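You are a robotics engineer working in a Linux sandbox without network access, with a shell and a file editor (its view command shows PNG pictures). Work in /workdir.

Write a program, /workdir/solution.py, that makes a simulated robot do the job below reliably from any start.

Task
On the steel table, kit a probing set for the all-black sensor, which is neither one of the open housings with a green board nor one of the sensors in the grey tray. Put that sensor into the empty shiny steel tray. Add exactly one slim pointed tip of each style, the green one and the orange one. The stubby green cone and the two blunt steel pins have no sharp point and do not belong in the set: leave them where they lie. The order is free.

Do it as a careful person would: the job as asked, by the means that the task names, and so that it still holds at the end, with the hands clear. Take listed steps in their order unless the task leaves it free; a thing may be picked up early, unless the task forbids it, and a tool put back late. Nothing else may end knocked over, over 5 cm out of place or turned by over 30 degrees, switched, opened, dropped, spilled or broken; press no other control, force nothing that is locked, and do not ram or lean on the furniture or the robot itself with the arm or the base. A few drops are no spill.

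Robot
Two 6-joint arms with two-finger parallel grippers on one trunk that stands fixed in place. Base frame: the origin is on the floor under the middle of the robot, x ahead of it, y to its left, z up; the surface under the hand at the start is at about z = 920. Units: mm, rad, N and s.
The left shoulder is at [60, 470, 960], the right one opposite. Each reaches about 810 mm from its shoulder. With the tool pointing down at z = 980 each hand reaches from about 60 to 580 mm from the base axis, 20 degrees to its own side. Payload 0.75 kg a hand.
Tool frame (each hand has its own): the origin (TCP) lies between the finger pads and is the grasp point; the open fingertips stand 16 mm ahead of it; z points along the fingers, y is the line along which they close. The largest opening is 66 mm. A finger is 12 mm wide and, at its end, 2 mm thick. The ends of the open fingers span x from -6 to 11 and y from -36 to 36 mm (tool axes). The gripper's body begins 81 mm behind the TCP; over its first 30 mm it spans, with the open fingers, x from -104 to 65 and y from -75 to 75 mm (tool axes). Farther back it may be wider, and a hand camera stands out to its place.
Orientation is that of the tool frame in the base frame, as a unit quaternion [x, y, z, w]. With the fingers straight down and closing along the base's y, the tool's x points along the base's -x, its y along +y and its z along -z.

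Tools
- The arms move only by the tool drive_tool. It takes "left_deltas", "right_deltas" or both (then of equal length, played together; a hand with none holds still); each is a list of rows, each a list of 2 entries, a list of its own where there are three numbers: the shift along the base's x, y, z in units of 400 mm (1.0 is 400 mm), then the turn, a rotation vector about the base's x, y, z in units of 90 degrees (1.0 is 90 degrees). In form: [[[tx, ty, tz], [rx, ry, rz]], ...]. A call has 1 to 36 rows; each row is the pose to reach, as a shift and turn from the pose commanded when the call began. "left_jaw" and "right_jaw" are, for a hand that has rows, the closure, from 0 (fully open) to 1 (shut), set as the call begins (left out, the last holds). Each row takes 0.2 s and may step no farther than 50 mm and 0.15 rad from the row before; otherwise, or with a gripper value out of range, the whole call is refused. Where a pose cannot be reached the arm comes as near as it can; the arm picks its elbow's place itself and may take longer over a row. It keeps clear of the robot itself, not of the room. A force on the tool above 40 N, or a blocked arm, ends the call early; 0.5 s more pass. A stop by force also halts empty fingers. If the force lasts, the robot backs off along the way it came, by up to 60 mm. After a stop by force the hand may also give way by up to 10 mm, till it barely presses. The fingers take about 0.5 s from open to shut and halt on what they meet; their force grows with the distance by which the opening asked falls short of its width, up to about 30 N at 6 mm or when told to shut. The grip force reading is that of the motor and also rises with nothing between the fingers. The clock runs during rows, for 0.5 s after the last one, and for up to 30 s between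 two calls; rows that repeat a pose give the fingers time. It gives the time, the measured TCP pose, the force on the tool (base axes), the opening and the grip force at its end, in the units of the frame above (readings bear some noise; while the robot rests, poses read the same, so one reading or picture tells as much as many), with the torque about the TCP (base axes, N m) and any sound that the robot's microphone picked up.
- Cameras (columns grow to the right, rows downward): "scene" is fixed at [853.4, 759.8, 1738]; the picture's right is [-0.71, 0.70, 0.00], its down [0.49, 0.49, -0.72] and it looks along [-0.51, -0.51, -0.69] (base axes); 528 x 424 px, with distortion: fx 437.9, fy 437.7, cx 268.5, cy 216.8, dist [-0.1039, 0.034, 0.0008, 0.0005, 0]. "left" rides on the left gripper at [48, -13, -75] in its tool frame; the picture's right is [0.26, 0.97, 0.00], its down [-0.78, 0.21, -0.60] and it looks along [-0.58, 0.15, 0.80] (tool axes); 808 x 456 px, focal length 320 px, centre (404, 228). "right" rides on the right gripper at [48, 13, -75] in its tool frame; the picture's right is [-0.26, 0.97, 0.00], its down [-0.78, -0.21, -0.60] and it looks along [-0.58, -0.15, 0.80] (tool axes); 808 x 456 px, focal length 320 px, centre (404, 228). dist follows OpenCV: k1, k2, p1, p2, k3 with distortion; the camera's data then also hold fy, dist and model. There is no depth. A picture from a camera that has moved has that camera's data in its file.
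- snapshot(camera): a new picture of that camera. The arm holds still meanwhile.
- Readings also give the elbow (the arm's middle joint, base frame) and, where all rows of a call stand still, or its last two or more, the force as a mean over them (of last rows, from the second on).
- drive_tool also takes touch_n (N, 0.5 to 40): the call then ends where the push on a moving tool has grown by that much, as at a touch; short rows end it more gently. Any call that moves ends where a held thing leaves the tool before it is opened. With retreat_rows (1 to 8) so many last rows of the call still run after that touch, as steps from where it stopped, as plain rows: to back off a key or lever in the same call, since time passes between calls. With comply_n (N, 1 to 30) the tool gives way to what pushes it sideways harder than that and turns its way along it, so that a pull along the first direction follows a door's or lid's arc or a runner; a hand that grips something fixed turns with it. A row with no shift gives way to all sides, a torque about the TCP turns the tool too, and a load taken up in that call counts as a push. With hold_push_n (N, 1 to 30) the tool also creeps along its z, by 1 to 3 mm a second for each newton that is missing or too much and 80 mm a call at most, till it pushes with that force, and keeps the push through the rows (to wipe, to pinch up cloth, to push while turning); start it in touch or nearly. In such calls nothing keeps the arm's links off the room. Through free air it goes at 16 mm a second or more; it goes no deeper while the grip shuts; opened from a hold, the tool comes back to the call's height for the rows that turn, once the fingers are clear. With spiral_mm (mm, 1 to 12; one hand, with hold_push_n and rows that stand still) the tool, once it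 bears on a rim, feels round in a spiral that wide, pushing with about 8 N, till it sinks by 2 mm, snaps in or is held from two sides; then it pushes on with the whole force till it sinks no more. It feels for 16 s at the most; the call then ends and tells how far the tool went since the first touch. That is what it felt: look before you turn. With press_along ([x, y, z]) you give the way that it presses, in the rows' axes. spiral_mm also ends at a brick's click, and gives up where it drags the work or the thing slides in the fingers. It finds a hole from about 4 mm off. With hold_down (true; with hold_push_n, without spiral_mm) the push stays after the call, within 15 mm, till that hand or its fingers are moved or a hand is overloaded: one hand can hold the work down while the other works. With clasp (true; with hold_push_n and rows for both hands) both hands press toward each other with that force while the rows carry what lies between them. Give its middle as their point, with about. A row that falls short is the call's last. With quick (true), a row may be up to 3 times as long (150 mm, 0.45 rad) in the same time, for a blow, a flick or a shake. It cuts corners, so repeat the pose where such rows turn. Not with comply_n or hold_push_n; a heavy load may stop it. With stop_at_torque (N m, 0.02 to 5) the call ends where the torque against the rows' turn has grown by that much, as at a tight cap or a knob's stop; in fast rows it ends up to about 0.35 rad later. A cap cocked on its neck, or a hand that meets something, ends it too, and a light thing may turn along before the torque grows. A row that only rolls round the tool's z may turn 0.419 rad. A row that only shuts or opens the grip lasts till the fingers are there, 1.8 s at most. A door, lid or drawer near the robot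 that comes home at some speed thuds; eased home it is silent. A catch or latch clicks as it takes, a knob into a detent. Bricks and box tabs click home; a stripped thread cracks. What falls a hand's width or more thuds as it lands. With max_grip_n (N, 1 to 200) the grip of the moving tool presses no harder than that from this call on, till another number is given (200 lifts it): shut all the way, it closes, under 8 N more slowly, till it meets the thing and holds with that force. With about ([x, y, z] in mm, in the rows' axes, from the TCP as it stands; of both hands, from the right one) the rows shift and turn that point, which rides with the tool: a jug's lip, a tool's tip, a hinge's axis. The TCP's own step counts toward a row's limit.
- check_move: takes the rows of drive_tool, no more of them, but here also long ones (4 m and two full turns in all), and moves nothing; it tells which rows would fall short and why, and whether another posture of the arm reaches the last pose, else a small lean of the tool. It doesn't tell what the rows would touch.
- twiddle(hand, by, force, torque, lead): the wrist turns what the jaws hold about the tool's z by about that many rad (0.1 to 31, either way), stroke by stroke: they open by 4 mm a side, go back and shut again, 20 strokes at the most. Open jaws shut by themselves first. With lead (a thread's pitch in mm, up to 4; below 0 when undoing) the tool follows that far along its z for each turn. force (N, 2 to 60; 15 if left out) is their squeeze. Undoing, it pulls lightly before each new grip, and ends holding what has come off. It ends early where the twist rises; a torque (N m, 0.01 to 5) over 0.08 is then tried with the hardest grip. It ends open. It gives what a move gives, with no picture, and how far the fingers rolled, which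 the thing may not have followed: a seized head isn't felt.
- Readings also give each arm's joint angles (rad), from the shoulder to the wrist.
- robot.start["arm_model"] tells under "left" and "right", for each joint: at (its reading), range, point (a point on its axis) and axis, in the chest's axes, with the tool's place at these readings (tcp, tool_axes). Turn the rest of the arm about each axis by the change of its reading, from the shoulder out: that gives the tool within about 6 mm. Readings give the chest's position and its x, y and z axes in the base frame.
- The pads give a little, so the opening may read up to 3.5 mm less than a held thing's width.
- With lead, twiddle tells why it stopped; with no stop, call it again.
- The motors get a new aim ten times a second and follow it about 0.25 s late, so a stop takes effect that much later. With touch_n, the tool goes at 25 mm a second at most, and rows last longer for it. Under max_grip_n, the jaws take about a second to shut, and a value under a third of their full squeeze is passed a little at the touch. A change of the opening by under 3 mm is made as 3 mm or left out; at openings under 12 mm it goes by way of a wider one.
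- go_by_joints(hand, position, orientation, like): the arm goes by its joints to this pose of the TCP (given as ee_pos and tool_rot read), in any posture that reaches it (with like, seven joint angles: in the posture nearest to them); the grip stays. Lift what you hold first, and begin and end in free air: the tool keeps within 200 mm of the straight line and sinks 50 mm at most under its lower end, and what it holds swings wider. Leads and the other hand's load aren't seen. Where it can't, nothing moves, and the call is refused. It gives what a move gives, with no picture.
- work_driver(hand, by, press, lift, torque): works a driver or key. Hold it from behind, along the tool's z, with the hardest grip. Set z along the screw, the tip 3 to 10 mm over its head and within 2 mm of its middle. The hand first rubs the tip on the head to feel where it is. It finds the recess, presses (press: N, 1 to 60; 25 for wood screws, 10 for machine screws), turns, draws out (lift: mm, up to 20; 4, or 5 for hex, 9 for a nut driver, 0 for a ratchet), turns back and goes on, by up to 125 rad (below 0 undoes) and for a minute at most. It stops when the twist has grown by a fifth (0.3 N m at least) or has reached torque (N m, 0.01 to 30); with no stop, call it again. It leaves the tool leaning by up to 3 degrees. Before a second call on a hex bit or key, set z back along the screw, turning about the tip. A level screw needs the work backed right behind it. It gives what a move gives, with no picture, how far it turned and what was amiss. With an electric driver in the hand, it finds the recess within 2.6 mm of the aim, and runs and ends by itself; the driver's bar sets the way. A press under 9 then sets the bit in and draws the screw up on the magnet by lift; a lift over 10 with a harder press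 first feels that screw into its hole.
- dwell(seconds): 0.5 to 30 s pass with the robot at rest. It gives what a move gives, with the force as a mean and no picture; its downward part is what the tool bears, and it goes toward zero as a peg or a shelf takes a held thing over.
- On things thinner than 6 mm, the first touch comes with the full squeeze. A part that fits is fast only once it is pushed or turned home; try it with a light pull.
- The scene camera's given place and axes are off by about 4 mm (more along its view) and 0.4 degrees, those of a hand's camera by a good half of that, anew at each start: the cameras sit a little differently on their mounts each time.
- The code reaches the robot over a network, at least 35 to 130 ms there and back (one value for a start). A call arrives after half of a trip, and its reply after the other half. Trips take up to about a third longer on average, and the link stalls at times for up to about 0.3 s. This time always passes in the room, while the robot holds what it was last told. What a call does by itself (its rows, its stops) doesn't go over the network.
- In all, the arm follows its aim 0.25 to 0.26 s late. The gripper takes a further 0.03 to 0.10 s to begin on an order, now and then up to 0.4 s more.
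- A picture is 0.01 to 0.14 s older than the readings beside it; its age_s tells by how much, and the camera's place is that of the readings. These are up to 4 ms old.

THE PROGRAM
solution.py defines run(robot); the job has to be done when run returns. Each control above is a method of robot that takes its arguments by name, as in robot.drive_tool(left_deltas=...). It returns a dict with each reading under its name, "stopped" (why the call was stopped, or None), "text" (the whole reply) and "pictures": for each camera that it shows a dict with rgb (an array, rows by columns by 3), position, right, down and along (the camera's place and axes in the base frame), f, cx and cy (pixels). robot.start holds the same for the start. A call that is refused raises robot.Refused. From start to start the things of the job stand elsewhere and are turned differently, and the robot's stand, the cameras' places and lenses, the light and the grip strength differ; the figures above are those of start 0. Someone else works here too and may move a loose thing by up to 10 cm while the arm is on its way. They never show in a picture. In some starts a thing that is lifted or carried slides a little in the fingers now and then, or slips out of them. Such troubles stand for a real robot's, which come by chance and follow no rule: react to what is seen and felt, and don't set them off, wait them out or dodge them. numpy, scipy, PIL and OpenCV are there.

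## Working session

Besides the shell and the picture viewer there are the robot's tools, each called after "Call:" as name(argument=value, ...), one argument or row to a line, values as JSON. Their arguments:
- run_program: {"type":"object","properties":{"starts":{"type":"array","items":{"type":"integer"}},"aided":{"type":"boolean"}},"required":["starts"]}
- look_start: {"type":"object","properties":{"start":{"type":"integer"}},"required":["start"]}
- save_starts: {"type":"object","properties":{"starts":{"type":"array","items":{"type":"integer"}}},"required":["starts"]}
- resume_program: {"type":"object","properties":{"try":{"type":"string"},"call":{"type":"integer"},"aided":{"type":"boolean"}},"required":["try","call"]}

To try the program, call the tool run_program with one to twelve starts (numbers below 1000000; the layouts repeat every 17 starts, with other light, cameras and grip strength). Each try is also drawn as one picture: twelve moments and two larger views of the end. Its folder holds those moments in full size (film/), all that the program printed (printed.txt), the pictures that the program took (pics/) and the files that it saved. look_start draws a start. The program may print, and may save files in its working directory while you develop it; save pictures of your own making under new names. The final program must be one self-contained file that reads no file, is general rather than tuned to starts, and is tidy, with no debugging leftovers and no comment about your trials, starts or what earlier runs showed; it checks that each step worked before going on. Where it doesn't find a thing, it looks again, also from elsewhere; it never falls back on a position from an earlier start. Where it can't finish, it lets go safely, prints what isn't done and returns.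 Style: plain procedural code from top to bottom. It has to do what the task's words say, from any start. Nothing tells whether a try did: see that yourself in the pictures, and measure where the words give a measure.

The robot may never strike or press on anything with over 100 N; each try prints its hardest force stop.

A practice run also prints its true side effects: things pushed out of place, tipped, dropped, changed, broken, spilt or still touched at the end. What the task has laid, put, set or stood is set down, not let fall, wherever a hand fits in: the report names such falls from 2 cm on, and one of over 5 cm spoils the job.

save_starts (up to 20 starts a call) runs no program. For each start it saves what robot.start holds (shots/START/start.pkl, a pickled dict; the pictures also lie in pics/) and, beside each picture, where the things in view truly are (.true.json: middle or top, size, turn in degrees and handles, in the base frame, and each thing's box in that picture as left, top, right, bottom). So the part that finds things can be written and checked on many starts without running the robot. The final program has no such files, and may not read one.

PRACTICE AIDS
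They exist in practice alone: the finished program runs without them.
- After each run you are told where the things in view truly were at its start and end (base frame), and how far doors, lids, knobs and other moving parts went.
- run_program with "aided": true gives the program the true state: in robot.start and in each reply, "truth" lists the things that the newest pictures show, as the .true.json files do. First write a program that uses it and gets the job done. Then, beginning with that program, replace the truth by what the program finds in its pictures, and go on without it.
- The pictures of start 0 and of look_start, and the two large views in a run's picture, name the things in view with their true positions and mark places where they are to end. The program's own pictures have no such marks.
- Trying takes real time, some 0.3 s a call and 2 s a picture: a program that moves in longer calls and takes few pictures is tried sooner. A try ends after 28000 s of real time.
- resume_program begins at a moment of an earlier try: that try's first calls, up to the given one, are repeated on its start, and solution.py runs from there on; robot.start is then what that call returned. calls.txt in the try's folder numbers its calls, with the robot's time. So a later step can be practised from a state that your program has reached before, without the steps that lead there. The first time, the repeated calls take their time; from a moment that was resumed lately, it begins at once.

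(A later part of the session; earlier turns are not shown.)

```bash
cd /workdir && cat src/e_look.py src/f_task.py src/z_debug.py build.py
```

```text
# ---------------------------------------------------------------- looking

MIDDLE = np.array([520.0, 0.0, TABLE])      # of the part of the table that the arms can reach
LOOKS = {'tray': (160, 0.3, 0.45), 'sensor': (170, 0.1, 0.36), 'tip': (125, 0.0, 0.33)}


def scene_view(job, picture=None):
    """A view from the scene camera, with the arms masked."""
    hidden = []
    for arm in job['arms'].values():
        pose = tool(arm)
        hidden += [placed(part, pose) for part in swollen(fingers(arm['gap']), 6) + HAND_BODY]
    return make_view(picture or job['robot'].snapshot(camera='scene')['pictures']['scene'], hidden, 0.001, 0.5)


def hand_view(job, arm, hidden):
    """A view from a hand's camera, with the fingers, their load and the hidden parts masked."""
    picture = job['robot'].snapshot(camera=arm['hand'])['pictures'][arm['hand']]
    camera = dict(pos=np.array(picture['position']), rot=np.array([picture['right'], picture['down'], picture['along']]).T)
    camera = carried(camera, arm, tool(arm))
    picture = dict(picture, position=camera['pos'], **dict(zip(('right', 'down', 'along'), camera['rot'].T)))
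    own = swollen(fingers(arm['gap']), 2) + (swollen(parts_of(arm['holds']), 3) if arm['holds'] else [])
    doubts = (0.035, 7) if arm['aligned'] else (0.07, 10)
    return make_view(picture, [placed(part, tool(arm)) for part in own] + hidden, *doubts)


def look_pose(arm, point, height, least_lean, ahead, swing):
    """A pose at this height from which the hand's camera sees a point, `ahead` rad beyond the fingers' way."""
    sight = np.sin(ahead) * level_unit(heading_of(arm['gaze'])) + np.cos(ahead) * UP
    for lean in np.arange(least_lean, 0.95, 0.04):
        rot = attitude(bearing_of(arm, point) + swing, lean)
        eye, ray = rot @ arm['eye'], rot @ sight
        pos = point - eye + ray * (height + eye[2] - point[2]) / ray[2]
        if stretch(arm, pos, rot) < REACH:
            break
    return dict(pos=pos, rot=rot)


def walls_between(tray, eye, point):
    """The walls of the tray that may hide a point from the eye."""
    walls = []
    for axis in (0, 1):
        for side in (-1, 1):
            beyond = side * seen_from(np.array([eye, point]), tray)[:, axis] > TRAY_HALF[axis]
            if beyond[0] != beyond[1]:
                spans = [(-half - 2, half + 2) for half in TRAY_HALF]
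                spans[axis] = side * TRAY_HALF[axis] + np.array([-2, 2])
                walls.append(placed(block(*spans, (0, TRAY_HEIGHT + 3)), tray))
    return walls


def at_rest(things, thing):
    """A thing set level on the table or on the tray's floor."""
    tray = things['tray']
    inside = thing['name'] != 'tray' and tray is not None and (np.abs(seen_from(thing['pos'], tray)[:2]) < TRAY_HALF).all()
    return dict(thing, pos=np.r_[thing['pos'][:2], TABLE + TRAY_FLOOR * inside + stature(thing)],
                rot=turn(uprighting(upward(thing))) @ thing['rot'])


def learn_from(arm, things, match):
    """Correct an arm's tilt and height by a resting thing that its camera has seen; returns the thing, set right."""
    before = tool(arm)
    arm['twist'] = turn(uprighting(upward(match))) @ arm['twist']
    match = carried(match, before, tool(arm))
    thing = at_rest(things, match)
    arm['shift'] = arm['shift'] + thing['pos'] - match['pos']
    return thing


def move_tray(things, tray):
    """Note where the tray is now, and with it all that lies in it."""
    old = things['tray']
    if old is not None:
        if tray['rot'][:, 0] @ old['rot'][:, 0] < 0:
            tray = dict(tray, rot=turn(UP * np.pi) @ tray['rot'])
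        for name in kitted(things):
            things[name] = carried(things[name], old, tray)
    things['tray'] = tray


def kitted(things):
    return [name for name in KIT if things['tray'] and things[name] and in_tray(things['tray'], things[name])]


def see_tray(job, arm):
    """Find the tray in the hand's camera: align the arm by it, or note that it has been moved."""
    things = job['things']
    known = things['tray']
    view = hand_view(job, arm, swollen([part for name in kitted(things) for part in parts_of(things[name])], 3))
    matches = track(view, known)
    tray = best_of(view, matches, 0.53, 0.12 if arm['aligned'] else 0.4) or best_of(view, matches, 0.7, 0.07 if arm['aligned'] else 0.3)
    if tray is None:
        matches += find_trays(view, known['pos'], 130)
        tray = best_of(view, matches, 0.56, 0.3)
    debug_look(job, arm, view, known, tray, matches)  # DEBUG
    if tray is None:
        return False
    tray = learn_from(arm, things, tray)
    swing = wrapped(2 * (heading_of(known['rot'][:, 0]) - heading_of(tray['rot'][:, 0]))) / 2
    hand = tool(arm)['pos']
    shift = known['pos'] - hand - turn(UP * swing) @ (tray['pos'] - hand)
    if abs(swing) < 0.16 and np.linalg.norm(arm['shift'] + shift) < 55:
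        arm['twist'], arm['shift'] = turn(UP * swing) @ arm['twist'], arm['shift'] + shift
    else:
        print('TRAY MOVED', swing, shift)  # DEBUG
        move_tray(things, tray)
    arm['aligned'] = True
    debug_arm(arm)  # DEBUG
    return True


def sensor_matches(job, view, centre, radius):
    """Matches of the sensor; once it has slipped from the fingers, it may lie any way up."""
    return find_sensors(view, centre, radius) + (find_tumbled(view, centre, radius) if 'sensor' in job['slipped'] else [])


def see_thing(job, arm, name, radius=130):
    """Find the sensor or a tip within this radius of its known place in the hand's camera."""
    things = job['things']
    known = things[name]
    view = hand_view(job, arm, walls_between(things['tray'], placed(arm['eye'], tool(arm)), known['pos']))
    if name == 'sensor':
        matches = track(view, known)
        if radius > 30:
            matches += [match for match in sensor_matches(job, view, known['pos'], radius)
                        if match['score'] > 0.56 and match['share'] > 0.6]
        thing = best_of(view, matches, 0.54, 0.35) or best_of(view, matches, 0.44, 0.6)
    else:
        matches = find_tips(view, name, known['pos'], radius + 20, known['pos'][2], known)
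        thing = best_of(view, matches, 0.76, 0.5)
    debug_look(job, arm, view, known, thing, matches)  # DEBUG
    if thing is not None:
        things[name] = learn_from(arm, things, thing)
        debug_arm(arm)  # DEBUG
    return thing is not None


def look_for(job, arm, name):
    """Look at the tray or a thing with the empty hand, from up to three sides, till it is seen."""
    set_fingers(job['robot'], arm, OPENING)
    height, lean, ahead = LOOKS.get(name, LOOKS['tip'])
    for swing, higher in ((0, 0), (0.7, 35), (-0.7, 35)):
        travel(job, arm, look_pose(arm, job['things'][name]['pos'] + UP * 25 * (name in LOOKS), TABLE + height + higher, lean, ahead, swing))
        if see_tray(job, arm) if name == 'tray' else see_thing(job, arm, name):
            return True
    return False


def find_missing(job, view, centre, radius):
    """Search a wide view for all that has no known place; places that misled before count for less."""
    things = job['things']
    for name in [name for name in things if things[name] is None]:
        if name == 'tray':
            matches, least = find_trays(view, centre, min(radius, 330)), (0.47, 0.5)
        elif name == 'sensor':
            matches, least = sensor_matches(job, view, centre, radius), (0.55, 0.7)
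        else:
            matches, least = find_tips(view, name, centre, radius, TABLE + stature(dict(name=name))), (0.45, 0.7)
        for match in matches:
            match['credit'] = 0.7 ** sum(np.linalg.norm((match['pos'] - place)[:2]) < 40 for place in job['misled'][name])
        match = best_of(view, matches, *least)
        debug_look(job, None, view, None, match, matches)  # DEBUG
        if match is not None:
            things[name] = at_rest(things, dict(match, credit=1))


def search(job):
    """Search for all that has no known place: with the scene camera, then across the table with each hand's."""
    robot, things = job['robot'], job['things']
    for arm in job['arms'].values():
        park(robot, arm)
    find_missing(job, scene_view(job), MIDDLE, 520)
    for arm in job['arms'].values():
        inward = -np.sign(arm['shoulder'][1])
        for heading in inward * np.array([0.35, 0.75, 1.1]):
            if None not in things.values():
                break
            set_fingers(robot, arm, OPENING)
            drive(robot, arm, dict(pos=arm['shoulder'] + 330 * level_unit(heading) + UP * 170, rot=attitude(heading)))
            find_missing(job, hand_view(job, arm, []), np.r_[(arm['shoulder'] + 520 * level_unit(heading))[:2], TABLE], 220)
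        park(robot, arm)

# ---------------------------------------------------------------- picking and placing

CARRY_LEAN = 0.7
TRIES = 5                                   # for each thing


def holding(arm):
    return arm['holds'] is not None and arm['gap'] > 3


def follow(grasp, before, now, slack):
    """The grasp, shifted with its thing; None if the thing is not about where it was."""
    if np.linalg.norm(now['pos'] - before['pos']) < slack and np.linalg.norm(turn_between(before['rot'], now['rot'])) < 0.25:
        return carried(grasp, before, now)
    return None


def centre_on(job, arm, name, grasp, blind):
    """Bring the open fingers round a thing and correct by its picture there; returns whether they are well placed.

    They stop short of the table first. With `blind` they do without a picture that fails to show the thing.
    """
    robot, things = job['robot'], job['things']
    low = placed(grasp['grip']['point'], things[name])[2] < TABLE + 20
    for slack in (0, 1.5, 3):
        thing = things[name]
        if not drive(robot, arm, shifted(grasp, UP * 7 * low), 15, touching=True):
            return False
        finer = follow(grasp, thing, things[name], 9) if see_thing(job, arm, name, 15) else None
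        if finer is None:
            things[name] = thing
            if not blind:
                return False
        grasp = finer or grasp
        off = seen_from(grasp['pos'] + UP * 7 * low, tool(arm))
        print('  off at grasp', off.round(1), finer is not None)  # DEBUG
        if (np.abs(off) < np.add([4, 8, 6] if low else [2.5, 7, 4], slack)).all():
            return not low or drive(robot, arm, grasp, 10, touching=True)
    return False


def close_in(job, arm, name):
    """Approach a thing in steps, looking before each; returns the grip once the open fingers are round it."""
    robot, things = job['robot'], job['things']
    grasp, blind = None, False
    for _ in range(5):
        thing, grasp = things[name], grasp or plan_grasp(arm, things, name)
        if grasp is None:
            return None
        print('  grasp', grasp['pos'].round(), 'lean', np.degrees(np.arccos(-grasp['rot'][2, 2])).round(), 'cost', round(grasp['cost'], 1), grasp['grip']['point'], grasp['grip']['axis'])  # DEBUG
        start, hand = shifted(grasp, 5 * UP - grasp['rot'] @ grasp['grip']['stand_off']), tool(arm)
        near = np.linalg.norm(grasp['pos'] - hand['pos']) < 25 and np.linalg.norm(turn_between(hand['rot'], start['rot'])) < 0.3
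        if not (drive(robot, arm, start, 20) if near else travel(job, arm, start)):
            return None
        set_fingers(robot, arm, grasp['grip']['width'] + SPREAD)
        if see_thing(job, arm, name):
            grasp = follow(grasp, thing, things[name], 18)
        elif confirm(job, arm, name):
            grasp = None
        else:
            return None
        if grasp is not None:
            thing = things[name]
            if centre_on(job, arm, name, grasp, blind):
                return grasp['grip']
            grasp, blind = follow(grasp, thing, things[name], 18), True
    return None


def pick(job, arm, name):
    """Pinch a thing; returns whether the fingers have closed on it."""
    robot, grip = job['robot'], close_in(job, arm, name)
    if grip is None:
        return False
    set_fingers(robot, arm, 0)
    thing, pose = job['things'][name], tool(arm)
    print('  gripped', name, arm['gap'], seen_from(placed(grip['point'], thing), pose).round(1))  # DEBUG
    if not -6 < arm['gap'] - grip['width'] < 6:
        set_fingers(robot, arm, grip['width'] + SPREAD)
        return False
    thing = shifted(thing, -pose['rot'][:, 1] * seen_from(placed(grip['point'], thing), pose)[1])
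    arm.update(holds=dict(thing, pos=seen_from(thing['pos'], pose), rot=pose['rot'].T @ thing['rot']), grip=grip, source=pose)
    return True


def set_down(job, arm, pose):
    """Lower the held thing till what is under it bears the arm; returns whether that was near the pose."""
    for deeper in (3, 7, 12, 17, 23):
        goal = shifted(pose, -UP * deeper)
        if not drive(job['robot'], arm, goal, 12, touching=True) or tool(arm)['pos'][2] - goal['pos'][2] > 4:
            break
    print('  set down at', (tool(arm)['pos'] - pose['pos']).round(1), deeper, arm['gap'])  # DEBUG
    return tool(arm)['pos'][2] - pose['pos'][2] < 18


def deliver(job, arm):
    """Carry the held thing over the tray and set it down in it; returns whether it got there."""
    things, name = job['things'], arm['holds']['name']
    for attempt, swing in enumerate((0, 0.5, -0.5, 0, 0.25)):
        height = TABLE + max(TRAY_HEIGHT + 28 + hang(arm, attitude(0, CARRY_LEAN)) + 10 * attempt, 115)
        arrived = travel(job, arm, look_pose(arm, things['tray']['pos'] + UP * 25, height, CARRY_LEAN, 0.3, swing))
        if not holding(arm):
            return False
        if not arrived or not see_tray(job, arm):
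            continue
        tray, place = things['tray'], plan_place(arm, things, name)
        if place is None:
            return False
        print('  place', seen_from(place['pos'], tray).round(), 'lean', np.degrees(np.arccos(-place['rot'][2, 2])).round(), 'cost', round(place['cost'], 1))  # DEBUG
        above = within_reach(arm, shifted(place, UP * (TRAY_HEIGHT + 26)))
        arrived = travel(job, arm, above) and (see_tray(job, arm) or attempt > 0) and things['tray'] is tray
        if arrived and np.linalg.norm(tool(arm)['pos'] - above['pos']) > 12:
            arrived = drive(job['robot'], arm, above, 15)
        if arrived and set_down(job, arm, place):
            return True
        if not holding(arm):
            return False
    return False


def put_back(job, arm):
    """Set the held thing down where it was picked up."""
    for _ in range(3):
        travel(job, arm, shifted(arm['source'], UP * 30))
        if not holding(arm) or set_down(job, arm, arm['source']):
            break


def let_go(job, arm):
    """Note where the thing should now lie, open the fingers a little and lift the hand off."""
    robot, things, held, pose = job['robot'], job['things'], arm['holds'], tool(arm)
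    print('  let go', arm['gap'], pose['pos'].round())  # DEBUG
    things[held['name']] = at_rest(things, dict(held, pos=placed(held['pos'], pose), rot=pose['rot'] @ held['rot']))
    set_fingers(robot, arm, arm['grip']['width'] + RELEASE)
    arm['holds'] = None
    rise(robot, arm, max(pose['pos'][2] + 45, TABLE + 95))


def confirm(job, arm, name):
    """Look for the tray or a thing where it is thought to be; forget that place if it is not there."""
    if look_for(job, arm, name):
        return True
    job['misled'][name].append(job['things'][name]['pos'])
    job['things'][name] = None
    return False


def nearest_arm(job, name):
    """The arm that is nearer to a thing, with the other one parked."""
    arm, other = sorted(job['arms'].values(), key=lambda arm: np.linalg.norm(job['things'][name]['pos'] - arm['shoulder']))
    park(job['robot'], other)
    return arm


def undone(job):
    """What is not in the tray, or has fallen in and is still to be set down."""
    return [name for name in KIT if name not in kitted(job['things']) or name in job['fallen']]


def kit(job, name):
    """One attempt at getting a thing into the tray."""
    arm = nearest_arm(job, name)
    if not (arm['aligned'] or confirm(job, arm, 'tray')) or not confirm(job, arm, name):
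        return
    if name not in undone(job) or not pick(job, arm, name):
        return
    debug_picked(job, arm, name)  # DEBUG
    if not deliver(job, arm):
        arm['aligned'] = False
        if holding(arm):
            put_back(job, arm)
    if holding(arm):
        job['fallen'].discard(name)
    else:
        print('SLIPPED', name, tool(arm)['pos'].round())  # DEBUG
        job['fallen'].add(name)
        job['slipped'].add(name)
    let_go(job, arm)
    confirm(job, arm, name)


def kit_all(job):
    """Kit the things in turn; one that gives trouble waits for the others before its last tries."""
    things, tries = job['things'], job['tries']
    while any(tries[name] < TRIES for name in undone(job)):
        name = min(undone(job), key=lambda name: (tries[name] >= TRIES, tries[name] >= 3))
        tries[name] += 1
        print('=== kit', name, tries[name])  # DEBUG
        if things['tray'] is None or things[name] is None:
            search(job)
        if things['tray'] is not None and things[name] is not None:
            kit(job, name)


def run(robot):
    things = dict.fromkeys(('tray',) + KIT)
    arms = {hand: make_arm(robot.start, hand) for hand in ('left', 'right')}
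    job = dict(robot=robot, arms=arms, things=things, misled={name: [] for name in things},
               tries=dict.fromkeys(KIT, 0), fallen=set(), slipped=set())
    debug_start(job)  # DEBUG
    find_missing(job, scene_view(job, robot.start['pictures']['scene']), MIDDLE, 520)
    kit_all(job)
    print('=== check')  # DEBUG
    for name in kitted(things)[::-1]:
        confirm(job, nearest_arm(job, name), name)
    kit_all(job)
    for arm in arms.values():
        park(robot, arm)
    missing = [name for name in KIT if name not in kitted(things)]
    debug_end(job, job['tries'])  # DEBUG
    print('Not seen in the tray: ' + ', '.join(missing) if missing else 'The sensor and both tips lie in the tray.')

# DEBUG HELPERS
DBG = dict(n=0, truth=None, log=[], clock=0, moves=[])
np.set_printoptions(suppress=True, precision=2, linewidth=200)


def print(*a):
    import builtins
    with open('log.txt', 'a') as f:
        builtins.print(*a, file=f)
    if str(a[0]).startswith(('END', 'Not seen', 'TRAY', '   UNREACH', 'SLIPPED', 'TEST')):
        builtins.print(*a)
    if str(a[0]).startswith('STOP'):
        builtins.print(*a[:3], DBG['clock'])


def debug_start(job):
    DBG['truth'] = job['robot'].start.get('truth')
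    import time
    DBG['t0'] = time.process_time()


TEST = 'drop sensor'


def debug_picked(job, arm, name):
    rng = np.random.default_rng(int(abs(job['robot'].start['right_ee_pos'][0] * 1000 + job['robot'].start['left_ee_pos'][1] * 10 + job['robot'].start['pictures']['scene']['rgb'].sum())))
    tray, robot = job['things']['tray'], job['robot']
    if TEST.startswith('drop') and name.startswith(TEST[5:]) and job['tries'][name] == 1 and not DBG.get('dropped'):
        DBG['dropped'] = True
        way = level_unit(heading_of(arm['pos'] - tray['pos']) + rng.uniform(-.2, .9) * (1 if arm['hand'] == 'left' else -1))
        reach = (TRAY_HALF / np.abs(way @ tray['rot'])[:2]).min()
        offset = rng.uniform(-12, 32) if name == 'sensor' else rng.uniform(-70, 30)
        spot = tray['pos'] + way * (reach + offset)
        rot = attitude(bearing_of(arm, spot) + rng.uniform(-.3, .3), rng.uniform(0.45, 0.7))
        held = placed(np.vstack(parts_of(arm['holds'])).mean(0), dict(pos=np.zeros(3), rot=rot))
        travel(job, arm, dict(pos=np.r_[(spot - held)[:2], TABLE + TRAY_HEIGHT + 28 + hang(arm, rot)], rot=rot))
        print('TEST drop', name, 'offset', round(offset), spot.round())
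        set_fingers(robot, arm, 60)
        rise(robot, arm, tool(arm)['pos'][2] + 25)
        set_fingers(robot, arm, 0)


def debug_reply(arm, reply):
    DBG['clock'] = reply['clock']
    force = np.linalg.norm(reply[arm['hand'] + '_wrist_force'])
    DBG['force'] = max(DBG.get('force', 0), force)
    if force > 24:
        print('     force', reply[arm['hand'] + '_wrist_force'], 'at', arm['pos'].round(), 'gap', arm['gap'])
    if 'sound' in reply['text'].lower() or 'thud' in reply['text'].lower():
        print('   SOUND', [l for l in reply['text'].split('\n') if 'sound' in l.lower() or 'thud' in l.lower()])


def debug_arm(arm):
    print('      twist', np.degrees(turn_between(np.eye(3), arm['twist'])).round(1), 'shift', arm['shift'].round(1))


def debug_look(job, arm, view, known, found, matches):
    import pickle
    DBG['n'] += 1
    best = sorted(matches, key=lambda m: -m['score'])[:3]
    name = (known or found or (matches[0] if matches else dict(name='?')))['name']
    text = f"  look {DBG['n']} t={DBG['clock']:.0f} {arm['hand'] if arm else 'wide'} {name}: "
    if found:
        text += f"{found['pos'].round(1)} yaw {np.degrees(heading_of(found['rot'][:, 0])):.0f} tilt {np.degrees(np.linalg.norm(uprighting(found['rot'][:, 2]))):.1f} score {found['score']:.2f} share {found['share']:.2f}"
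        if known:
            text += f" moved {(found['pos'] - known['pos']).round(1)}"
    else:
        text += 'NONE ' + ' '.join(f"{m['score']:.2f}/{m['share']:.2f}/{m.get('darker', 0):.2f}" for m in best)
    print(text)
    image = np.ascontiguousarray((view['rgb'][..., ::-1] * (0.6 + 0.4 * view['clear'][..., None])).astype(np.uint8))
    for thing, colour in ((known, (255, 200, 0)), (found or (best[0] if best else None), (0, 255, 0) if found else (0, 0, 255))):
        if thing:
            for u in project(view, edges_of(view, thing)[0]):
                cv2.circle(image, tuple(np.round(u).astype(int)), 1, colour, -1)
    cv2.putText(image, f"{DBG['n']} {name}", (8, 22), 0, 0.7, (0, 255, 255), 2)
    cv2.imwrite(f"look{DBG['n']:02d}.jpg", image)
    keep = {k: view[k] for k in ('pos', 'axes', 'focal', 'centre', 'dist', 'tilt_doubt', 'height_doubt')}
    DBG['log'].append(dict(n=DBG['n'], view=keep, png=cv2.imencode('.png', view['rgb'])[1], clear=np.packbits(view['clear'] > 0), known=known, found=found,
                           tool=arm and tool(arm), holds=arm and arm['holds'], gap=arm and arm['gap'], things=dict(job['things'])))
    pickle.dump(DBG['log'][-1], open(f"look{DBG['n']:02d}.pkl", 'wb'))


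def debug_end(job, tries):
    import time, pickle
    pickle.dump(DBG['moves'], open('moves.pkl', 'wb'))
    tray = job['things']['tray']
    print('END', list(tries.values()), 'looks', DBG['n'], 'clock', DBG['clock'], 'force', round(DBG.get('force', 0)), 'cpu', round(time.process_time() - DBG['t0']),
          [seen_from(job['things'][n]['pos'], tray)[:2].round().tolist() for n in KIT if tray and job['things'][n]])
import glob,sys
final='final' in sys.argv
out=[]
for f in sorted(glob.glob('/workdir/src/*.py')):
    if final and 'z_debug' in f: continue
    t=open(f).read()
    if final: t=''.join(l for l in t.splitlines(True) if '# DEBUG' not in l)
    out.append(t.strip('\n'))
open('/workdir/solution.py','w').write('\n\n\n'.join(out)+'\n')
```

```bash
cd /workdir && sed -i "s/^TEST = 'drop sensor'/TEST = ''/" src/z_debug.py && python build.py && grep -n "^TEST\|^KIT" solution.py && mkdir -p old/v13 && cp src/*.py old/v13/ && cat t21.py && python t21.py; cat lib.py; cat m.py
```

```text
16:KIT = ('green tip', 'orange tip', 'sensor')
1266:TEST = ''
import solution as S, pickle, time, numpy as np, json,sys,os
from scipy.spatial import ConvexHull
np.set_printoptions(suppress=True,precision=2,linewidth=190)
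P=np.vstack(S.SENSOR)
# centre of mass by sampling
rng=np.random.default_rng(0);X=rng.uniform(P.min(0),P.max(0),(200000,3))
F=S.faces_of(S.SENSOR);ins=np.any([(X@f[:,:3].T+f[:,3]).max(1)<0 for f in F],0);c=X[ins].mean(0);print('com',c,'vol',ins.mean()*np.ptp(P,axis=0).prod()/1000)
# quasi-static settling from random directions
from collections import Counter
out=Counter()
for i in range(600):
    d=rng.normal(size=3);d/=np.linalg.norm(d)
    for k in range(3000):
        v=(P-c)[((P-c)@d).argmax()];g=v-(v@d)*d
        d=d-g*0.002/(1+k/100);d/=np.linalg.norm(d)
    out[tuple((d*10).round()/10)+(round(((P-c)@d).max()),)]+=1
for k,v in out.most_common(): print(np.array(k),v)
com [-0.01  6.14 15.95] vol 152.2664546
[ 0. -0. -1. 16.] 193
[-0.7  0.4  0.6 39. ] 51
[-0.8 -0.4  0.5 39. ] 45
[ 0.7  0.4  0.6 39. ] 43
[ 0.8 -0.4  0.5 39. ] 42
[-0.   0.7  0.7 40. ] 35
[ 0.  -0.8  0.6 47. ] 34
[ 0.  1.  0. 41.] 29
[-0.9 -0.5  0.  43. ] 23
[ 0.7  0.8  0.  44. ] 22
[ 0.9 -0.5  0.  43. ] 21
[-0.7  0.8 -0.  44. ] 20
[-0. -1.  0. 53.] 15
[-0.8 -0.4  0.5 38. ] 13
[-0.9 -0.5 -0.  42. ] 11
[ 0.8 -0.4  0.5 38. ] 2
[-0.  0.  1. 57.] 1
import pickle,json,time,glob,os,sys
for _f in ('a_head','b_see'): exec(compile(open(f'/workdir/src/{_f}.py').read(),_f,'exec'))
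np.set_printoptions(suppress=True,precision=2,linewidth=190)
def tool_of(c,h):
    sg=1 if h=='left' else -1
    Rt=np.array([[0.2575*sg,0.966,0.0],[-0.775,0.2065*sg,-0.597],[-0.577,0.154*sg,0.802]])
    T=Rotation.from_matrix(np.array([c['right'],c['down'],c['along']]).T@Rt).as_matrix()
    return dict(pos=np.array(c['position'])-T@np.array([47.7,-12.7*sg,-75]),rot=T)
def loadpic(p):
    c=json.load(open(p[:-4]+'.json'));c['rgb']=cv2.imread(p)[...,::-1].copy();return c
def handview(c,h,gap=66):
    t=tool_of(c,h);v=make_view(c,[placed(p,t) for p in swollen(fingers(gap),2)],.07,8);v['tool']=t;return v
def draw(v,things,scale=1):
    im=np.ascontiguousarray(cv2.resize(v['rgb'][...,::-1],None,fx=scale,fy=scale,interpolation=cv2.INTER_CUBIC))
    for t in things:
        p,n,_=edges_of(v,t)
        for u in (project(v,p)+.5)*scale-.5: cv2.circle(im,tuple(np.round(u).astype(int)),0 if scale==1 else 1,(255,0,255),-1)
    return im
def grid(ims,n):
    ims=list(ims)
    while len(ims)%n: ims.append(ims[0]*0)
    return np.vstack([np.hstack(ims[i:i+n]) for i in range(0,len(ims),n)])
def yaw(t): return round(np.degrees(heading_of(t['rot'][:,0])),1)
def loadlook(run,n,remask=True):
    d=pickle.load(open(f'/workdir/runs/{run}/look{n:02d}.pkl','rb'))
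    k=d['view'];rgb=cv2.imdecode(d['png'],1)
    pic=dict(rgb=rgb,position=k['pos'],right=k['axes'][0],down=k['axes'][1],along=k['axes'][2],f=k['focal'][0],fy=k['focal'][1],cx=k['centre'][0]+.5,cy=k['centre'][1]+.5,dist=k['dist'])
    hidden=[]
    if d['tool']:
        hidden=[placed(p,d['tool']) for p in swollen(fingers(d['gap']),2)+(swollen(parts_of(d['holds']),3) if d['holds'] else [])]
    v=make_view(pic,hidden,k['tilt_doubt'],k['height_doubt'])
    if not remask: v['clear']=np.unpackbits(d['clear'])[:rgb.shape[0]*rgb.shape[1]].reshape(rgb.shape[:2]).astype(np.float32)
    return v,d
import sys,cv2,numpy as np,glob
run=sys.argv[1];ns=[int(a) for a in sys.argv[2:]]
ims=[]
for n in ns:
    im=cv2.imread(f'runs/{run}/look{n:02d}.jpg');o=np.zeros((456,808,3),np.uint8);o[:im.shape[0],:im.shape[1]]=im
    ims.append(o)
c=2 if len(ims)<=4 else 3
while len(ims)%c: ims.append(ims[0]*0)
g=np.vstack([np.hstack(ims[i:i+c]) for i in range(0,len(ims),c)])
if c==3: g=cv2.resize(g,None,fx=.8,fy=.8,interpolation=cv2.INTER_AREA)
cv2.imwrite('z.png',g)
```

Call:
run_program(
  starts=[31,32,33,34,35,36,37,38,39,40,41,42],
)

```text
start 31: the program ran to its end; ended at 167 s after 87 calls; force stops 0; side effects: none; picture: runs/013_start31/film.png
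truly, at the start (base frame, mm): pressure sensor middle [596.0, 168.0, 957.0], turned -66.0 degrees; steel tray middle [390.0, -122.0, 945.0], turned 6.0 degrees; dosing nozzle middle [560.0, -267.0, 927.0], turned 0.0 degrees; dosing nozzle middle [460.0, -267.0, 927.0], turned 0.0 degrees; tumbling cone middle [685.0, -122.0, 932.0], turned -59.0 degrees; eight millimetre gauge pin middle [681.0, -263.0, 925.0], turned 0.0 degrees; nine millimetre gauge pin middle [421.0, 127.0, 926.0], turned 0.0 degrees
truly, at the end (base frame, mm): pressure sensor middle [359.0, -104.0, 961.0], turned -98.0 degrees; steel tray middle [390.0, -120.0, 945.0], turned 6.0 degrees; dosing nozzle middle [453.0, -159.0, 931.0], turned -105.0 degrees; dosing nozzle middle [451.0, -104.0, 931.0], turned -44.0 degrees; tumbling cone middle [685.0, -122.0, 932.0], turned -59.0 degrees; eight millimetre gauge pin middle [681.0, -263.0, 925.0], turned 0.0 degrees; nine millimetre gauge pin middle [421.0, 127.0, 926.0], turned 0.0 degrees; staked housing middle [640.0, -535.0, 937.0], turned -95.0 degrees; returned sensor middle [640.0, -710.0, 961.0], turned 1.0 degrees
END [1, 1, 1] looks 29 clock 167.3 force 33 cpu 8 [[56.0, 5.0], [45.0, -41.0], [-32.0, 19.0]]

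start 32: the program ran to its end; ended at 155 s after 87 calls; force stops 0; side effects: none; picture: runs/013_start32/film.png
truly, at the start (base frame, mm): pressure sensor middle [619.0, 207.0, 957.0], turned 179.0 degrees; steel tray middle [460.0, 50.0, 945.0], turned 0.0 degrees; dosing nozzle middle [510.0, -117.0, 927.0], turned 0.0 degrees; dosing nozzle middle [410.0, -117.0, 927.0], turned 0.0 degrees; tumbling cone middle [664.0, 99.0, 932.0], turned 119.0 degrees; eight millimetre gauge pin middle [631.0, -113.0, 925.0], turned 0.0 degrees; nine millimetre gauge pin middle [371.0, 277.0, 926.0], turned 0.0 degrees
truly, at the end (base frame, mm): pressure sensor middle [507.0, 63.0, 961.0], turned 149.0 degrees; steel tray middle [459.0, 52.0, 945.0], turned 0.0 degrees; dosing nozzle middle [435.0, 40.0, 931.0], turned -31.0 degrees; dosing nozzle middle [391.0, 14.0, 931.0], turned 1.0 degrees; tumbling cone middle [664.0, 99.0, 932.0], turned 119.0 degrees; eight millimetre gauge pin middle [631.0, -113.0, 925.0], turned 0.0 degrees; nine millimetre gauge pin middle [371.0, 277.0, 926.0], turned 0.0 degrees; returned sensor middle [590.0, -560.0, 961.0], turned 1.0 degrees; staked housing middle [590.0, -385.0, 937.0], turned -95.0 degrees; returned sensor middle [710.0, -560.0, 961.0], turned 2.0 degrees; incoming tray middle [710.0, -560.0, 930.0], turned 0.0 degrees
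END [1, 1, 1] looks 32 clock 154.6 force 33 cpu 10 [[-67.0, -47.0], [-31.0, -17.0], [49.0, 20.0]]

start 33: the program ran to its end; ended at 294 s after 118 calls; force stops 0; side effects: none; picture: runs/013_start33/film.png
truly, at the start (base frame, mm): pressure sensor middle [645.0, 291.0, 957.0], turned -123.0 degrees; steel tray middle [366.0, 11.0, 945.0], turned 99.0 degrees; dosing nozzle middle [510.0, -167.0, 927.0], turned 0.0 degrees; dosing nozzle middle [410.0, -167.0, 927.0], turned 0.0 degrees; tumbling cone middle [531.0, -63.0, 932.0], turned -122.0 degrees; eight millimetre gauge pin middle [631.0, -163.0, 925.0], turned 0.0 degrees; nine millimetre gauge pin middle [371.0, 227.0, 926.0], turned 0.0 degrees
truly, at the end (base frame, mm): pressure sensor middle [348.0, 40.0, 961.0], turned -141.0 degrees; steel tray middle [366.0, 11.0, 945.0], turned 99.0 degrees; dosing nozzle middle [403.0, -36.0, 931.0], turned 0.0 degrees; dosing nozzle middle [365.0, -32.0, 931.0], turned -61.0 degrees; tumbling cone middle [531.0, -63.0, 932.0], turned -122.0 degrees; eight millimetre gauge pin middle [631.0, -163.0, 925.0], turned 0.0 degrees; nine millimetre gauge pin middle [371.0, 227.0, 926.0], turned 0.0 degrees; staked housing middle [590.0, -435.0, 937.0], turned -95.0 degrees; returned sensor middle [590.0, -610.0, 961.0], turned 1.0 degrees; returned sensor middle [710.0, -610.0, 961.0], turned 2.0 degrees
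STOP left stopped in row 6 (left hand): the held thing left the tool; the commanded pose is now the measured one 106.0
SLIPPED sensor [ 657.  291. 1061.]
STOP left stopped in row 6 (left hand): the held thing left the tool; the commanded pose is now the measured one 170.4
SLIPPED sensor [ 642.  291. 1060.]
END [1, 1, 3] looks 40 clock 293.5 force 31 cpu 102 [[-47.0, 21.0], [-65.0, -27.0], [27.0, 18.0]]

start 34: the program ran to its end; ended at 147 s after 81 calls; force stops 0; side effects: none; picture: runs/013_start34/film.png
truly, at the start (base frame, mm): pressure sensor middle [656.0, 286.0, 957.0], turned -84.0 degrees; steel tray middle [355.0, 0.0, 945.0], turned 165.0 degrees; dosing nozzle middle [510.0, -167.0, 927.0], turned 0.0 degrees; dosing nozzle middle [410.0, -167.0, 927.0], turned 0.0 degrees; tumbling cone middle [684.0, 46.0, 932.0], turned 23.0 degrees; eight millimetre gauge pin middle [631.0, -163.0, 925.0], turned 0.0 degrees; nine millimetre gauge pin middle [371.0, 227.0, 926.0], turned 0.0 degrees
truly, at the end (base frame, mm): pressure sensor middle [384.0, 4.0, 961.0], turned -131.0 degrees; steel tray middle [357.0, 0.0, 945.0], turned 166.0 degrees; dosing nozzle middle [313.0, 51.0, 931.0], turned -12.0 degrees; dosing nozzle middle [319.0, -16.0, 931.0], turned -29.0 degrees; tumbling cone middle [684.0, 46.0, 932.0], turned 23.0 degrees; eight millimetre gauge pin middle [631.0, -163.0, 925.0], turned 0.0 degrees; nine millimetre gauge pin middle [371.0, 227.0, 926.0], turned 0.0 degrees; staked housing middle [590.0, -435.0, 937.0], turned -95.0 degrees; returned sensor middle [590.0, -610.0, 961.0], turned 1.0 degrees; returned sensor middle [710.0, -610.0, 961.0], turned 2.0 degrees; incoming tray middle [710.0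, -610.0, 930.0], turned 0.0 degrees; staked housing middle [730.0, -465.0, 937.0], turned -94.0 degrees
END [1, 1, 1] looks 28 clock 146.7 force 34 cpu 8 [[41.0, 38.0], [57.0, -20.0], [-25.0, -4.0]]

start 35: the program ran to its end; ended at 143 s after 81 calls; force stops 0; side effects: none; picture: runs/013_start35/film.png
truly, at the start (base frame, mm): pressure sensor middle [623.0, 149.0, 957.0], turned -175.0 degrees; steel tray middle [330.0, -14.0, 945.0], turned -8.0 degrees; dosing nozzle middle [510.0, -217.0, 927.0], turned 0.0 degrees; dosing nozzle middle [410.0, -217.0, 927.0], turned 0.0 degrees; tumbling cone middle [706.0, 11.0, 932.0], turned -169.0 degrees; eight millimetre gauge pin middle [631.0, -213.0, 925.0], turned 0.0 degrees; nine millimetre gauge pin middle [371.0, 177.0, 926.0], turned 0.0 degrees
truly, at the end (base frame, mm): pressure sensor middle [291.0, -14.0, 961.0], turned 155.0 degrees; steel tray middle [326.0, -12.0, 945.0], turned -9.0 degrees; dosing nozzle middle [355.0, -3.0, 931.0], turned -16.0 degrees; dosing nozzle middle [380.0, -45.0, 931.0], turned -30.0 degrees; tumbling cone middle [706.0, 11.0, 932.0], turned -169.0 degrees; eight millimetre gauge pin middle [631.0, -213.0, 925.0], turned 0.0 degrees; nine millimetre gauge pin middle [371.0, 177.0, 926.0], turned 0.0 degrees; staked housing middle [590.0, -485.0, 937.0], turned -95.0 degrees; returned sensor middle [590.0, -660.0, 961.0], turned 1.0 degrees; staked housing middle [730.0, -515.0, 937.0], turned -94.0 degrees
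END [1, 1, 1] looks 28 clock 143.3 force 31 cpu 9 [[-55.0, 32.0], [-23.0, 3.0], [39.0, 7.0]]

start 36: the program ran to its end; ended at 155 s after 85 calls; force stops 0; side effects: none; picture: runs/013_start36/film.png
truly, at the start (base frame, mm): pressure sensor middle [663.0, 250.0, 957.0], turned -40.0 degrees; steel tray middle [452.0, -33.0, 945.0], turned -169.0 degrees; dosing nozzle middle [510.0, -217.0, 927.0], turned 0.0 degrees; dosing nozzle middle [410.0, -217.0, 927.0], turned 0.0 degrees; tumbling cone middle [661.0, -81.0, 932.0], turned -144.0 degrees; eight millimetre gauge pin middle [631.0, -213.0, 925.0], turned 0.0 degrees; nine millimetre gauge pin middle [371.0, 177.0, 926.0], turned 0.0 degrees
truly, at the end (base frame, mm): pressure sensor middle [480.0, -34.0, 961.0], turned -70.0 degrees; steel tray middle [449.0, -36.0, 945.0], turned -168.0 degrees; dosing nozzle middle [396.0, -20.0, 931.0], turned -83.0 degrees; dosing nozzle middle [413.0, -69.0, 931.0], turned 0.0 degrees; tumbling cone middle [661.0, -81.0, 932.0], turned -144.0 degrees; eight millimetre gauge pin middle [631.0, -213.0, 925.0], turned 0.0 degrees; nine millimetre gauge pin middle [371.0, 177.0, 926.0], turned 0.0 degrees; staked housing middle [590.0, -485.0, 937.0], turned -95.0 degrees; returned sensor middle [590.0, -660.0, 961.0], turned 1.0 degrees
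END [1, 1, 1] looks 30 clock 154.6 force 31 cpu 10 [[-45.0, -41.0], [-62.0, 23.0], [27.0, -8.0]]

start 37: the program ran to its end; ended at 164 s after 88 calls; force stops 0; side effects: none; picture: runs/013_start37/film.png
truly, at the start (base frame, mm): pressure sensor middle [605.0, 283.0, 957.0], turned -83.0 degrees; steel tray middle [345.0, -55.0, 945.0], turned 8.0 degrees; dosing nozzle middle [510.0, -217.0, 927.0], turned 0.0 degrees; dosing nozzle middle [410.0, -217.0, 927.0], turned 0.0 degrees; tumbling cone middle [732.0, -205.0, 932.0], turned -177.0 degrees; eight millimetre gauge pin middle [631.0, -213.0, 925.0], turned 0.0 degrees; nine millimetre gauge pin middle [371.0, 177.0, 926.0], turned 0.0 degrees
truly, at the end (base frame, mm): pressure sensor middle [303.0, -68.0, 961.0], turned -126.0 degrees; steel tray middle [343.0, -57.0, 945.0], turned 7.0 degrees; dosing nozzle middle [391.0, -30.0, 931.0], turned -3.0 degrees; dosing nozzle middle [410.0, -69.0, 931.0], turned -44.0 degrees; tumbling cone middle [732.0, -205.0, 932.0], turned -177.0 degrees; eight millimetre gauge pin middle [631.0, -213.0, 925.0], turned 0.0 degrees; nine millimetre gauge pin middle [371.0, 177.0, 926.0], turned 0.0 degrees; staked housing middle [590.0, -485.0, 937.0], turned -95.0 degrees; returned sensor middle [590.0, -660.0, 961.0], turned 1.0 degrees; staked housing middle [730.0, -515.0, 937.0], turned -94.0 degrees
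END [1, 1, 1] looks 30 clock 163.7 force 30 cpu 8 [[51.0, -28.0], [43.0, 8.0], [-47.0, -3.0]]

start 38: the program ran to its end; ended at 169 s after 97 calls; force stops 0; side effects: none; picture: runs/013_start38/film.png
truly, at the start (base frame, mm): pressure sensor middle [688.0, 233.0, 957.0], turned 151.0 degrees; steel tray middle [383.0, 69.0, 945.0], turned -12.0 degrees; dosing nozzle middle [560.0, -167.0, 927.0], turned 0.0 degrees; dosing nozzle middle [460.0, -167.0, 927.0], turned 0.0 degrees; tumbling cone middle [684.0, 50.0, 932.0], turned -82.0 degrees; eight millimetre gauge pin middle [681.0, -163.0, 925.0], turned 0.0 degrees; nine millimetre gauge pin middle [421.0, 227.0, 926.0], turned 0.0 degrees
truly, at the end (base frame, mm): pressure sensor middle [416.0, 58.0, 961.0], turned 120.0 degrees; steel tray middle [381.0, 69.0, 945.0], turned -12.0 degrees; dosing nozzle middle [347.0, 122.0, 931.0], turned -25.0 degrees; dosing nozzle middle [320.0, 43.0, 931.0], turned -9.0 degrees; tumbling cone middle [684.0, 50.0, 932.0], turned -82.0 degrees; eight millimetre gauge pin middle [681.0, -163.0, 925.0], turned 0.0 degrees; nine millimetre gauge pin middle [421.0, 227.0, 926.0], turned 0.0 degrees; staked housing middle [640.0, -435.0, 937.0], turned -95.0 degrees; returned sensor middle [640.0, -610.0, 961.0], turned 1.0 degrees
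END [1, 1, 1] looks 34 clock 168.7 force 35 cpu 10 [[51.0, 51.0], [46.0, -35.0], [-38.0, -1.0]]

start 39: the program ran to its end; ended at 143 s after 81 calls; force stops 0; side effects: none; picture: runs/013_start39/film.png
truly, at the start (base frame, mm): pressure sensor middle [673.0, 278.0, 957.0], turned 78.0 degrees; steel tray middle [412.0, 115.0, 945.0], turned -68.0 degrees; dosing nozzle middle [560.0, -67.0, 927.0], turned 0.0 degrees; dosing nozzle middle [460.0, -67.0, 927.0], turned 0.0 degrees; tumbling cone middle [723.0, 110.0, 932.0], turned -19.0 degrees; eight millimetre gauge pin middle [681.0, -63.0, 925.0], turned 0.0 degrees; nine millimetre gauge pin middle [421.0, 327.0, 926.0], turned 0.0 degrees
truly, at the end (base frame, mm): pressure sensor middle [418.0, 139.0, 961.0], turned 70.0 degrees; steel tray middle [412.0, 110.0, 945.0], turned -67.0 degrees; dosing nozzle middle [420.0, 85.0, 931.0], turned -60.0 degrees; dosing nozzle middle [404.0, 32.0, 931.0], turned -58.0 degrees; tumbling cone middle [723.0, 110.0, 932.0], turned -19.0 degrees; eight millimetre gauge pin middle [681.0, -63.0, 925.0], turned 0.0 degrees; nine millimetre gauge pin middle [421.0, 327.0, 926.0], turned 0.0 degrees; returned sensor middle [640.0, -510.0, 961.0], turned 1.0 degrees; staked housing middle [640.0, -335.0, 937.0], turned -95.0 degrees
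END [1, 1, 1] looks 29 clock 142.9 force 31 cpu 11 [[-66.0, 46.0], [-20.0, 12.0], [34.0, -17.0]]

start 40: the program ran to its end; ended at 163 s after 90 calls; force stops 0; side effects: none; picture: runs/013_start40/film.png
truly, at the start (base frame, mm): pressure sensor middle [667.0, 204.0, 957.0], turned -50.0 degrees; steel tray middle [427.0, -64.0, 945.0], turned -169.0 degrees; dosing nozzle middle [510.0, -217.0, 927.0], turned 0.0 degrees; dosing nozzle middle [410.0, -217.0, 927.0], turned 0.0 degrees; tumbling cone middle [660.0, -20.0, 932.0], turned 47.0 degrees; eight millimetre gauge pin middle [631.0, -213.0, 925.0], turned 0.0 degrees; nine millimetre gauge pin middle [371.0, 177.0, 926.0], turned 0.0 degrees
truly, at the end (base frame, mm): pressure sensor middle [459.0, -63.0, 961.0], turned -80.0 degrees; steel tray middle [424.0, -67.0, 945.0], turned -168.0 degrees; dosing nozzle middle [373.0, -112.0, 931.0], turned -75.0 degrees; dosing nozzle middle [383.0, -59.0, 931.0], turned -14.0 degrees; tumbling cone middle [660.0, -20.0, 932.0], turned 47.0 degrees; eight millimetre gauge pin middle [631.0, -213.0, 925.0], turned 0.0 degrees; nine millimetre gauge pin middle [371.0, 177.0, 926.0], turned 0.0 degrees; staked housing middle [590.0, -485.0, 937.0], turned -95.0 degrees; returned sensor middle [590.0, -660.0, 961.0], turned 1.0 degrees; staked housing middle [730.0, -515.0, 937.0], turned -94.0 degrees
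END [1, 1, 1] looks 32 clock 162.9 force 35 cpu 10 [[-48.0, 4.0], [-73.0, -34.0], [32.0, -3.0]]

start 41: the program ran to its end; ended at 172 s after 96 calls; force stops 0; side effects: none; picture: runs/013_start41/film.png
truly, at the start (base frame, mm): pressure sensor middle [472.0, 136.0, 957.0], turned -89.0 degrees; steel tray middle [398.0, -86.0, 945.0], turned 0.0 degrees; dosing nozzle middle [510.0, -217.0, 927.0], turned 0.0 degrees; dosing nozzle middle [410.0, -217.0, 927.0], turned 0.0 degrees; tumbling cone middle [704.0, 5.0, 932.0], turned 102.0 degrees; eight millimetre gauge pin middle [631.0, -213.0, 925.0], turned 0.0 degrees; nine millimetre gauge pin middle [371.0, 177.0, 926.0], turned 0.0 degrees; staked housing middle [590.0, -485.0, 937.0], turned -95.0 degrees; long harness plug middle [768.0, 383.0, 930.0], turned -125.0 degrees
truly, at the end (base frame, mm): pressure sensor middle [432.0, -77.0, 961.0], turned -105.0 degrees; steel tray middle [396.0, -87.0, 945.0], turned 0.0 degrees; dosing nozzle middle [365.0, -121.0, 931.0], turned 0.0 degrees; dosing nozzle middle [344.0, -75.0, 931.0], turned 139.0 degrees; tumbling cone middle [704.0, 5.0, 932.0], turned 102.0 degrees; eight millimetre gauge pin middle [631.0, -213.0, 925.0], turned 0.0 degrees; nine millimetre gauge pin middle [371.0, 177.0, 926.0], turned 0.0 degrees; staked housing middle [590.0, -485.0, 937.0], turned -95.0 degrees; returned sensor middle [590.0, -660.0, 961.0], turned 1.0 degrees; staked housing middle [730.0, -515.0, 937.0], turned -94.0 degrees; returned sensor middle [710.0, -660.0, 961.0], turned 2.0 degrees; incoming tray middle [710.0, -660.0, 930.0], turned 0.0 degrees
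END [1, 1, 1] looks 32 clock 171.6 force 33 cpu 10 [[-46.0, 16.0], [-36.0, -52.0], [32.0, 5.0]]

start 42: the program ran to its end; ended at 144 s after 77 calls; force stops 0; side effects: none; picture: runs/013_start42/film.png
truly, at the start (base frame, mm): pressure sensor middle [591.0, 317.0, 957.0], turned 63.0 degrees; steel tray middle [401.0, 40.0, 945.0], turned -109.0 degrees; dosing nozzle middle [560.0, -167.0, 927.0], turned 0.0 degrees; dosing nozzle middle [460.0, -167.0, 927.0], turned 0.0 degrees; tumbling cone middle [754.0, 73.0, 932.0], turned 140.0 degrees; eight millimetre gauge pin middle [681.0, -163.0, 925.0], turned 0.0 degrees; nine millimetre gauge pin middle [421.0, 227.0, 926.0], turned 0.0 degrees
truly, at the end (base frame, mm): pressure sensor middle [428.0, 60.0, 961.0], turned 30.0 degrees; steel tray middle [401.0, 42.0, 945.0], turned -109.0 degrees; dosing nozzle middle [397.0, -1.0, 931.0], turned -25.0 degrees; dosing nozzle middle [347.0, 1.0, 931.0], turned -15.0 degrees; tumbling cone middle [754.0, 73.0, 932.0], turned 140.0 degrees; eight millimetre gauge pin middle [681.0, -163.0, 925.0], turned 0.0 degrees; nine millimetre gauge pin middle [421.0, 227.0, 926.0], turned 0.0 degrees; staked housing middle [640.0, -435.0, 937.0], turned -95.0 degrees; returned sensor middle [640.0, -610.0, 961.0], turned 1.0 degrees
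END [1, 1, 1] looks 27 clock 144.3 force 30 cpu 8 [[-63.0, 33.0], [-59.0, -8.0], [27.0, -11.0]]
```

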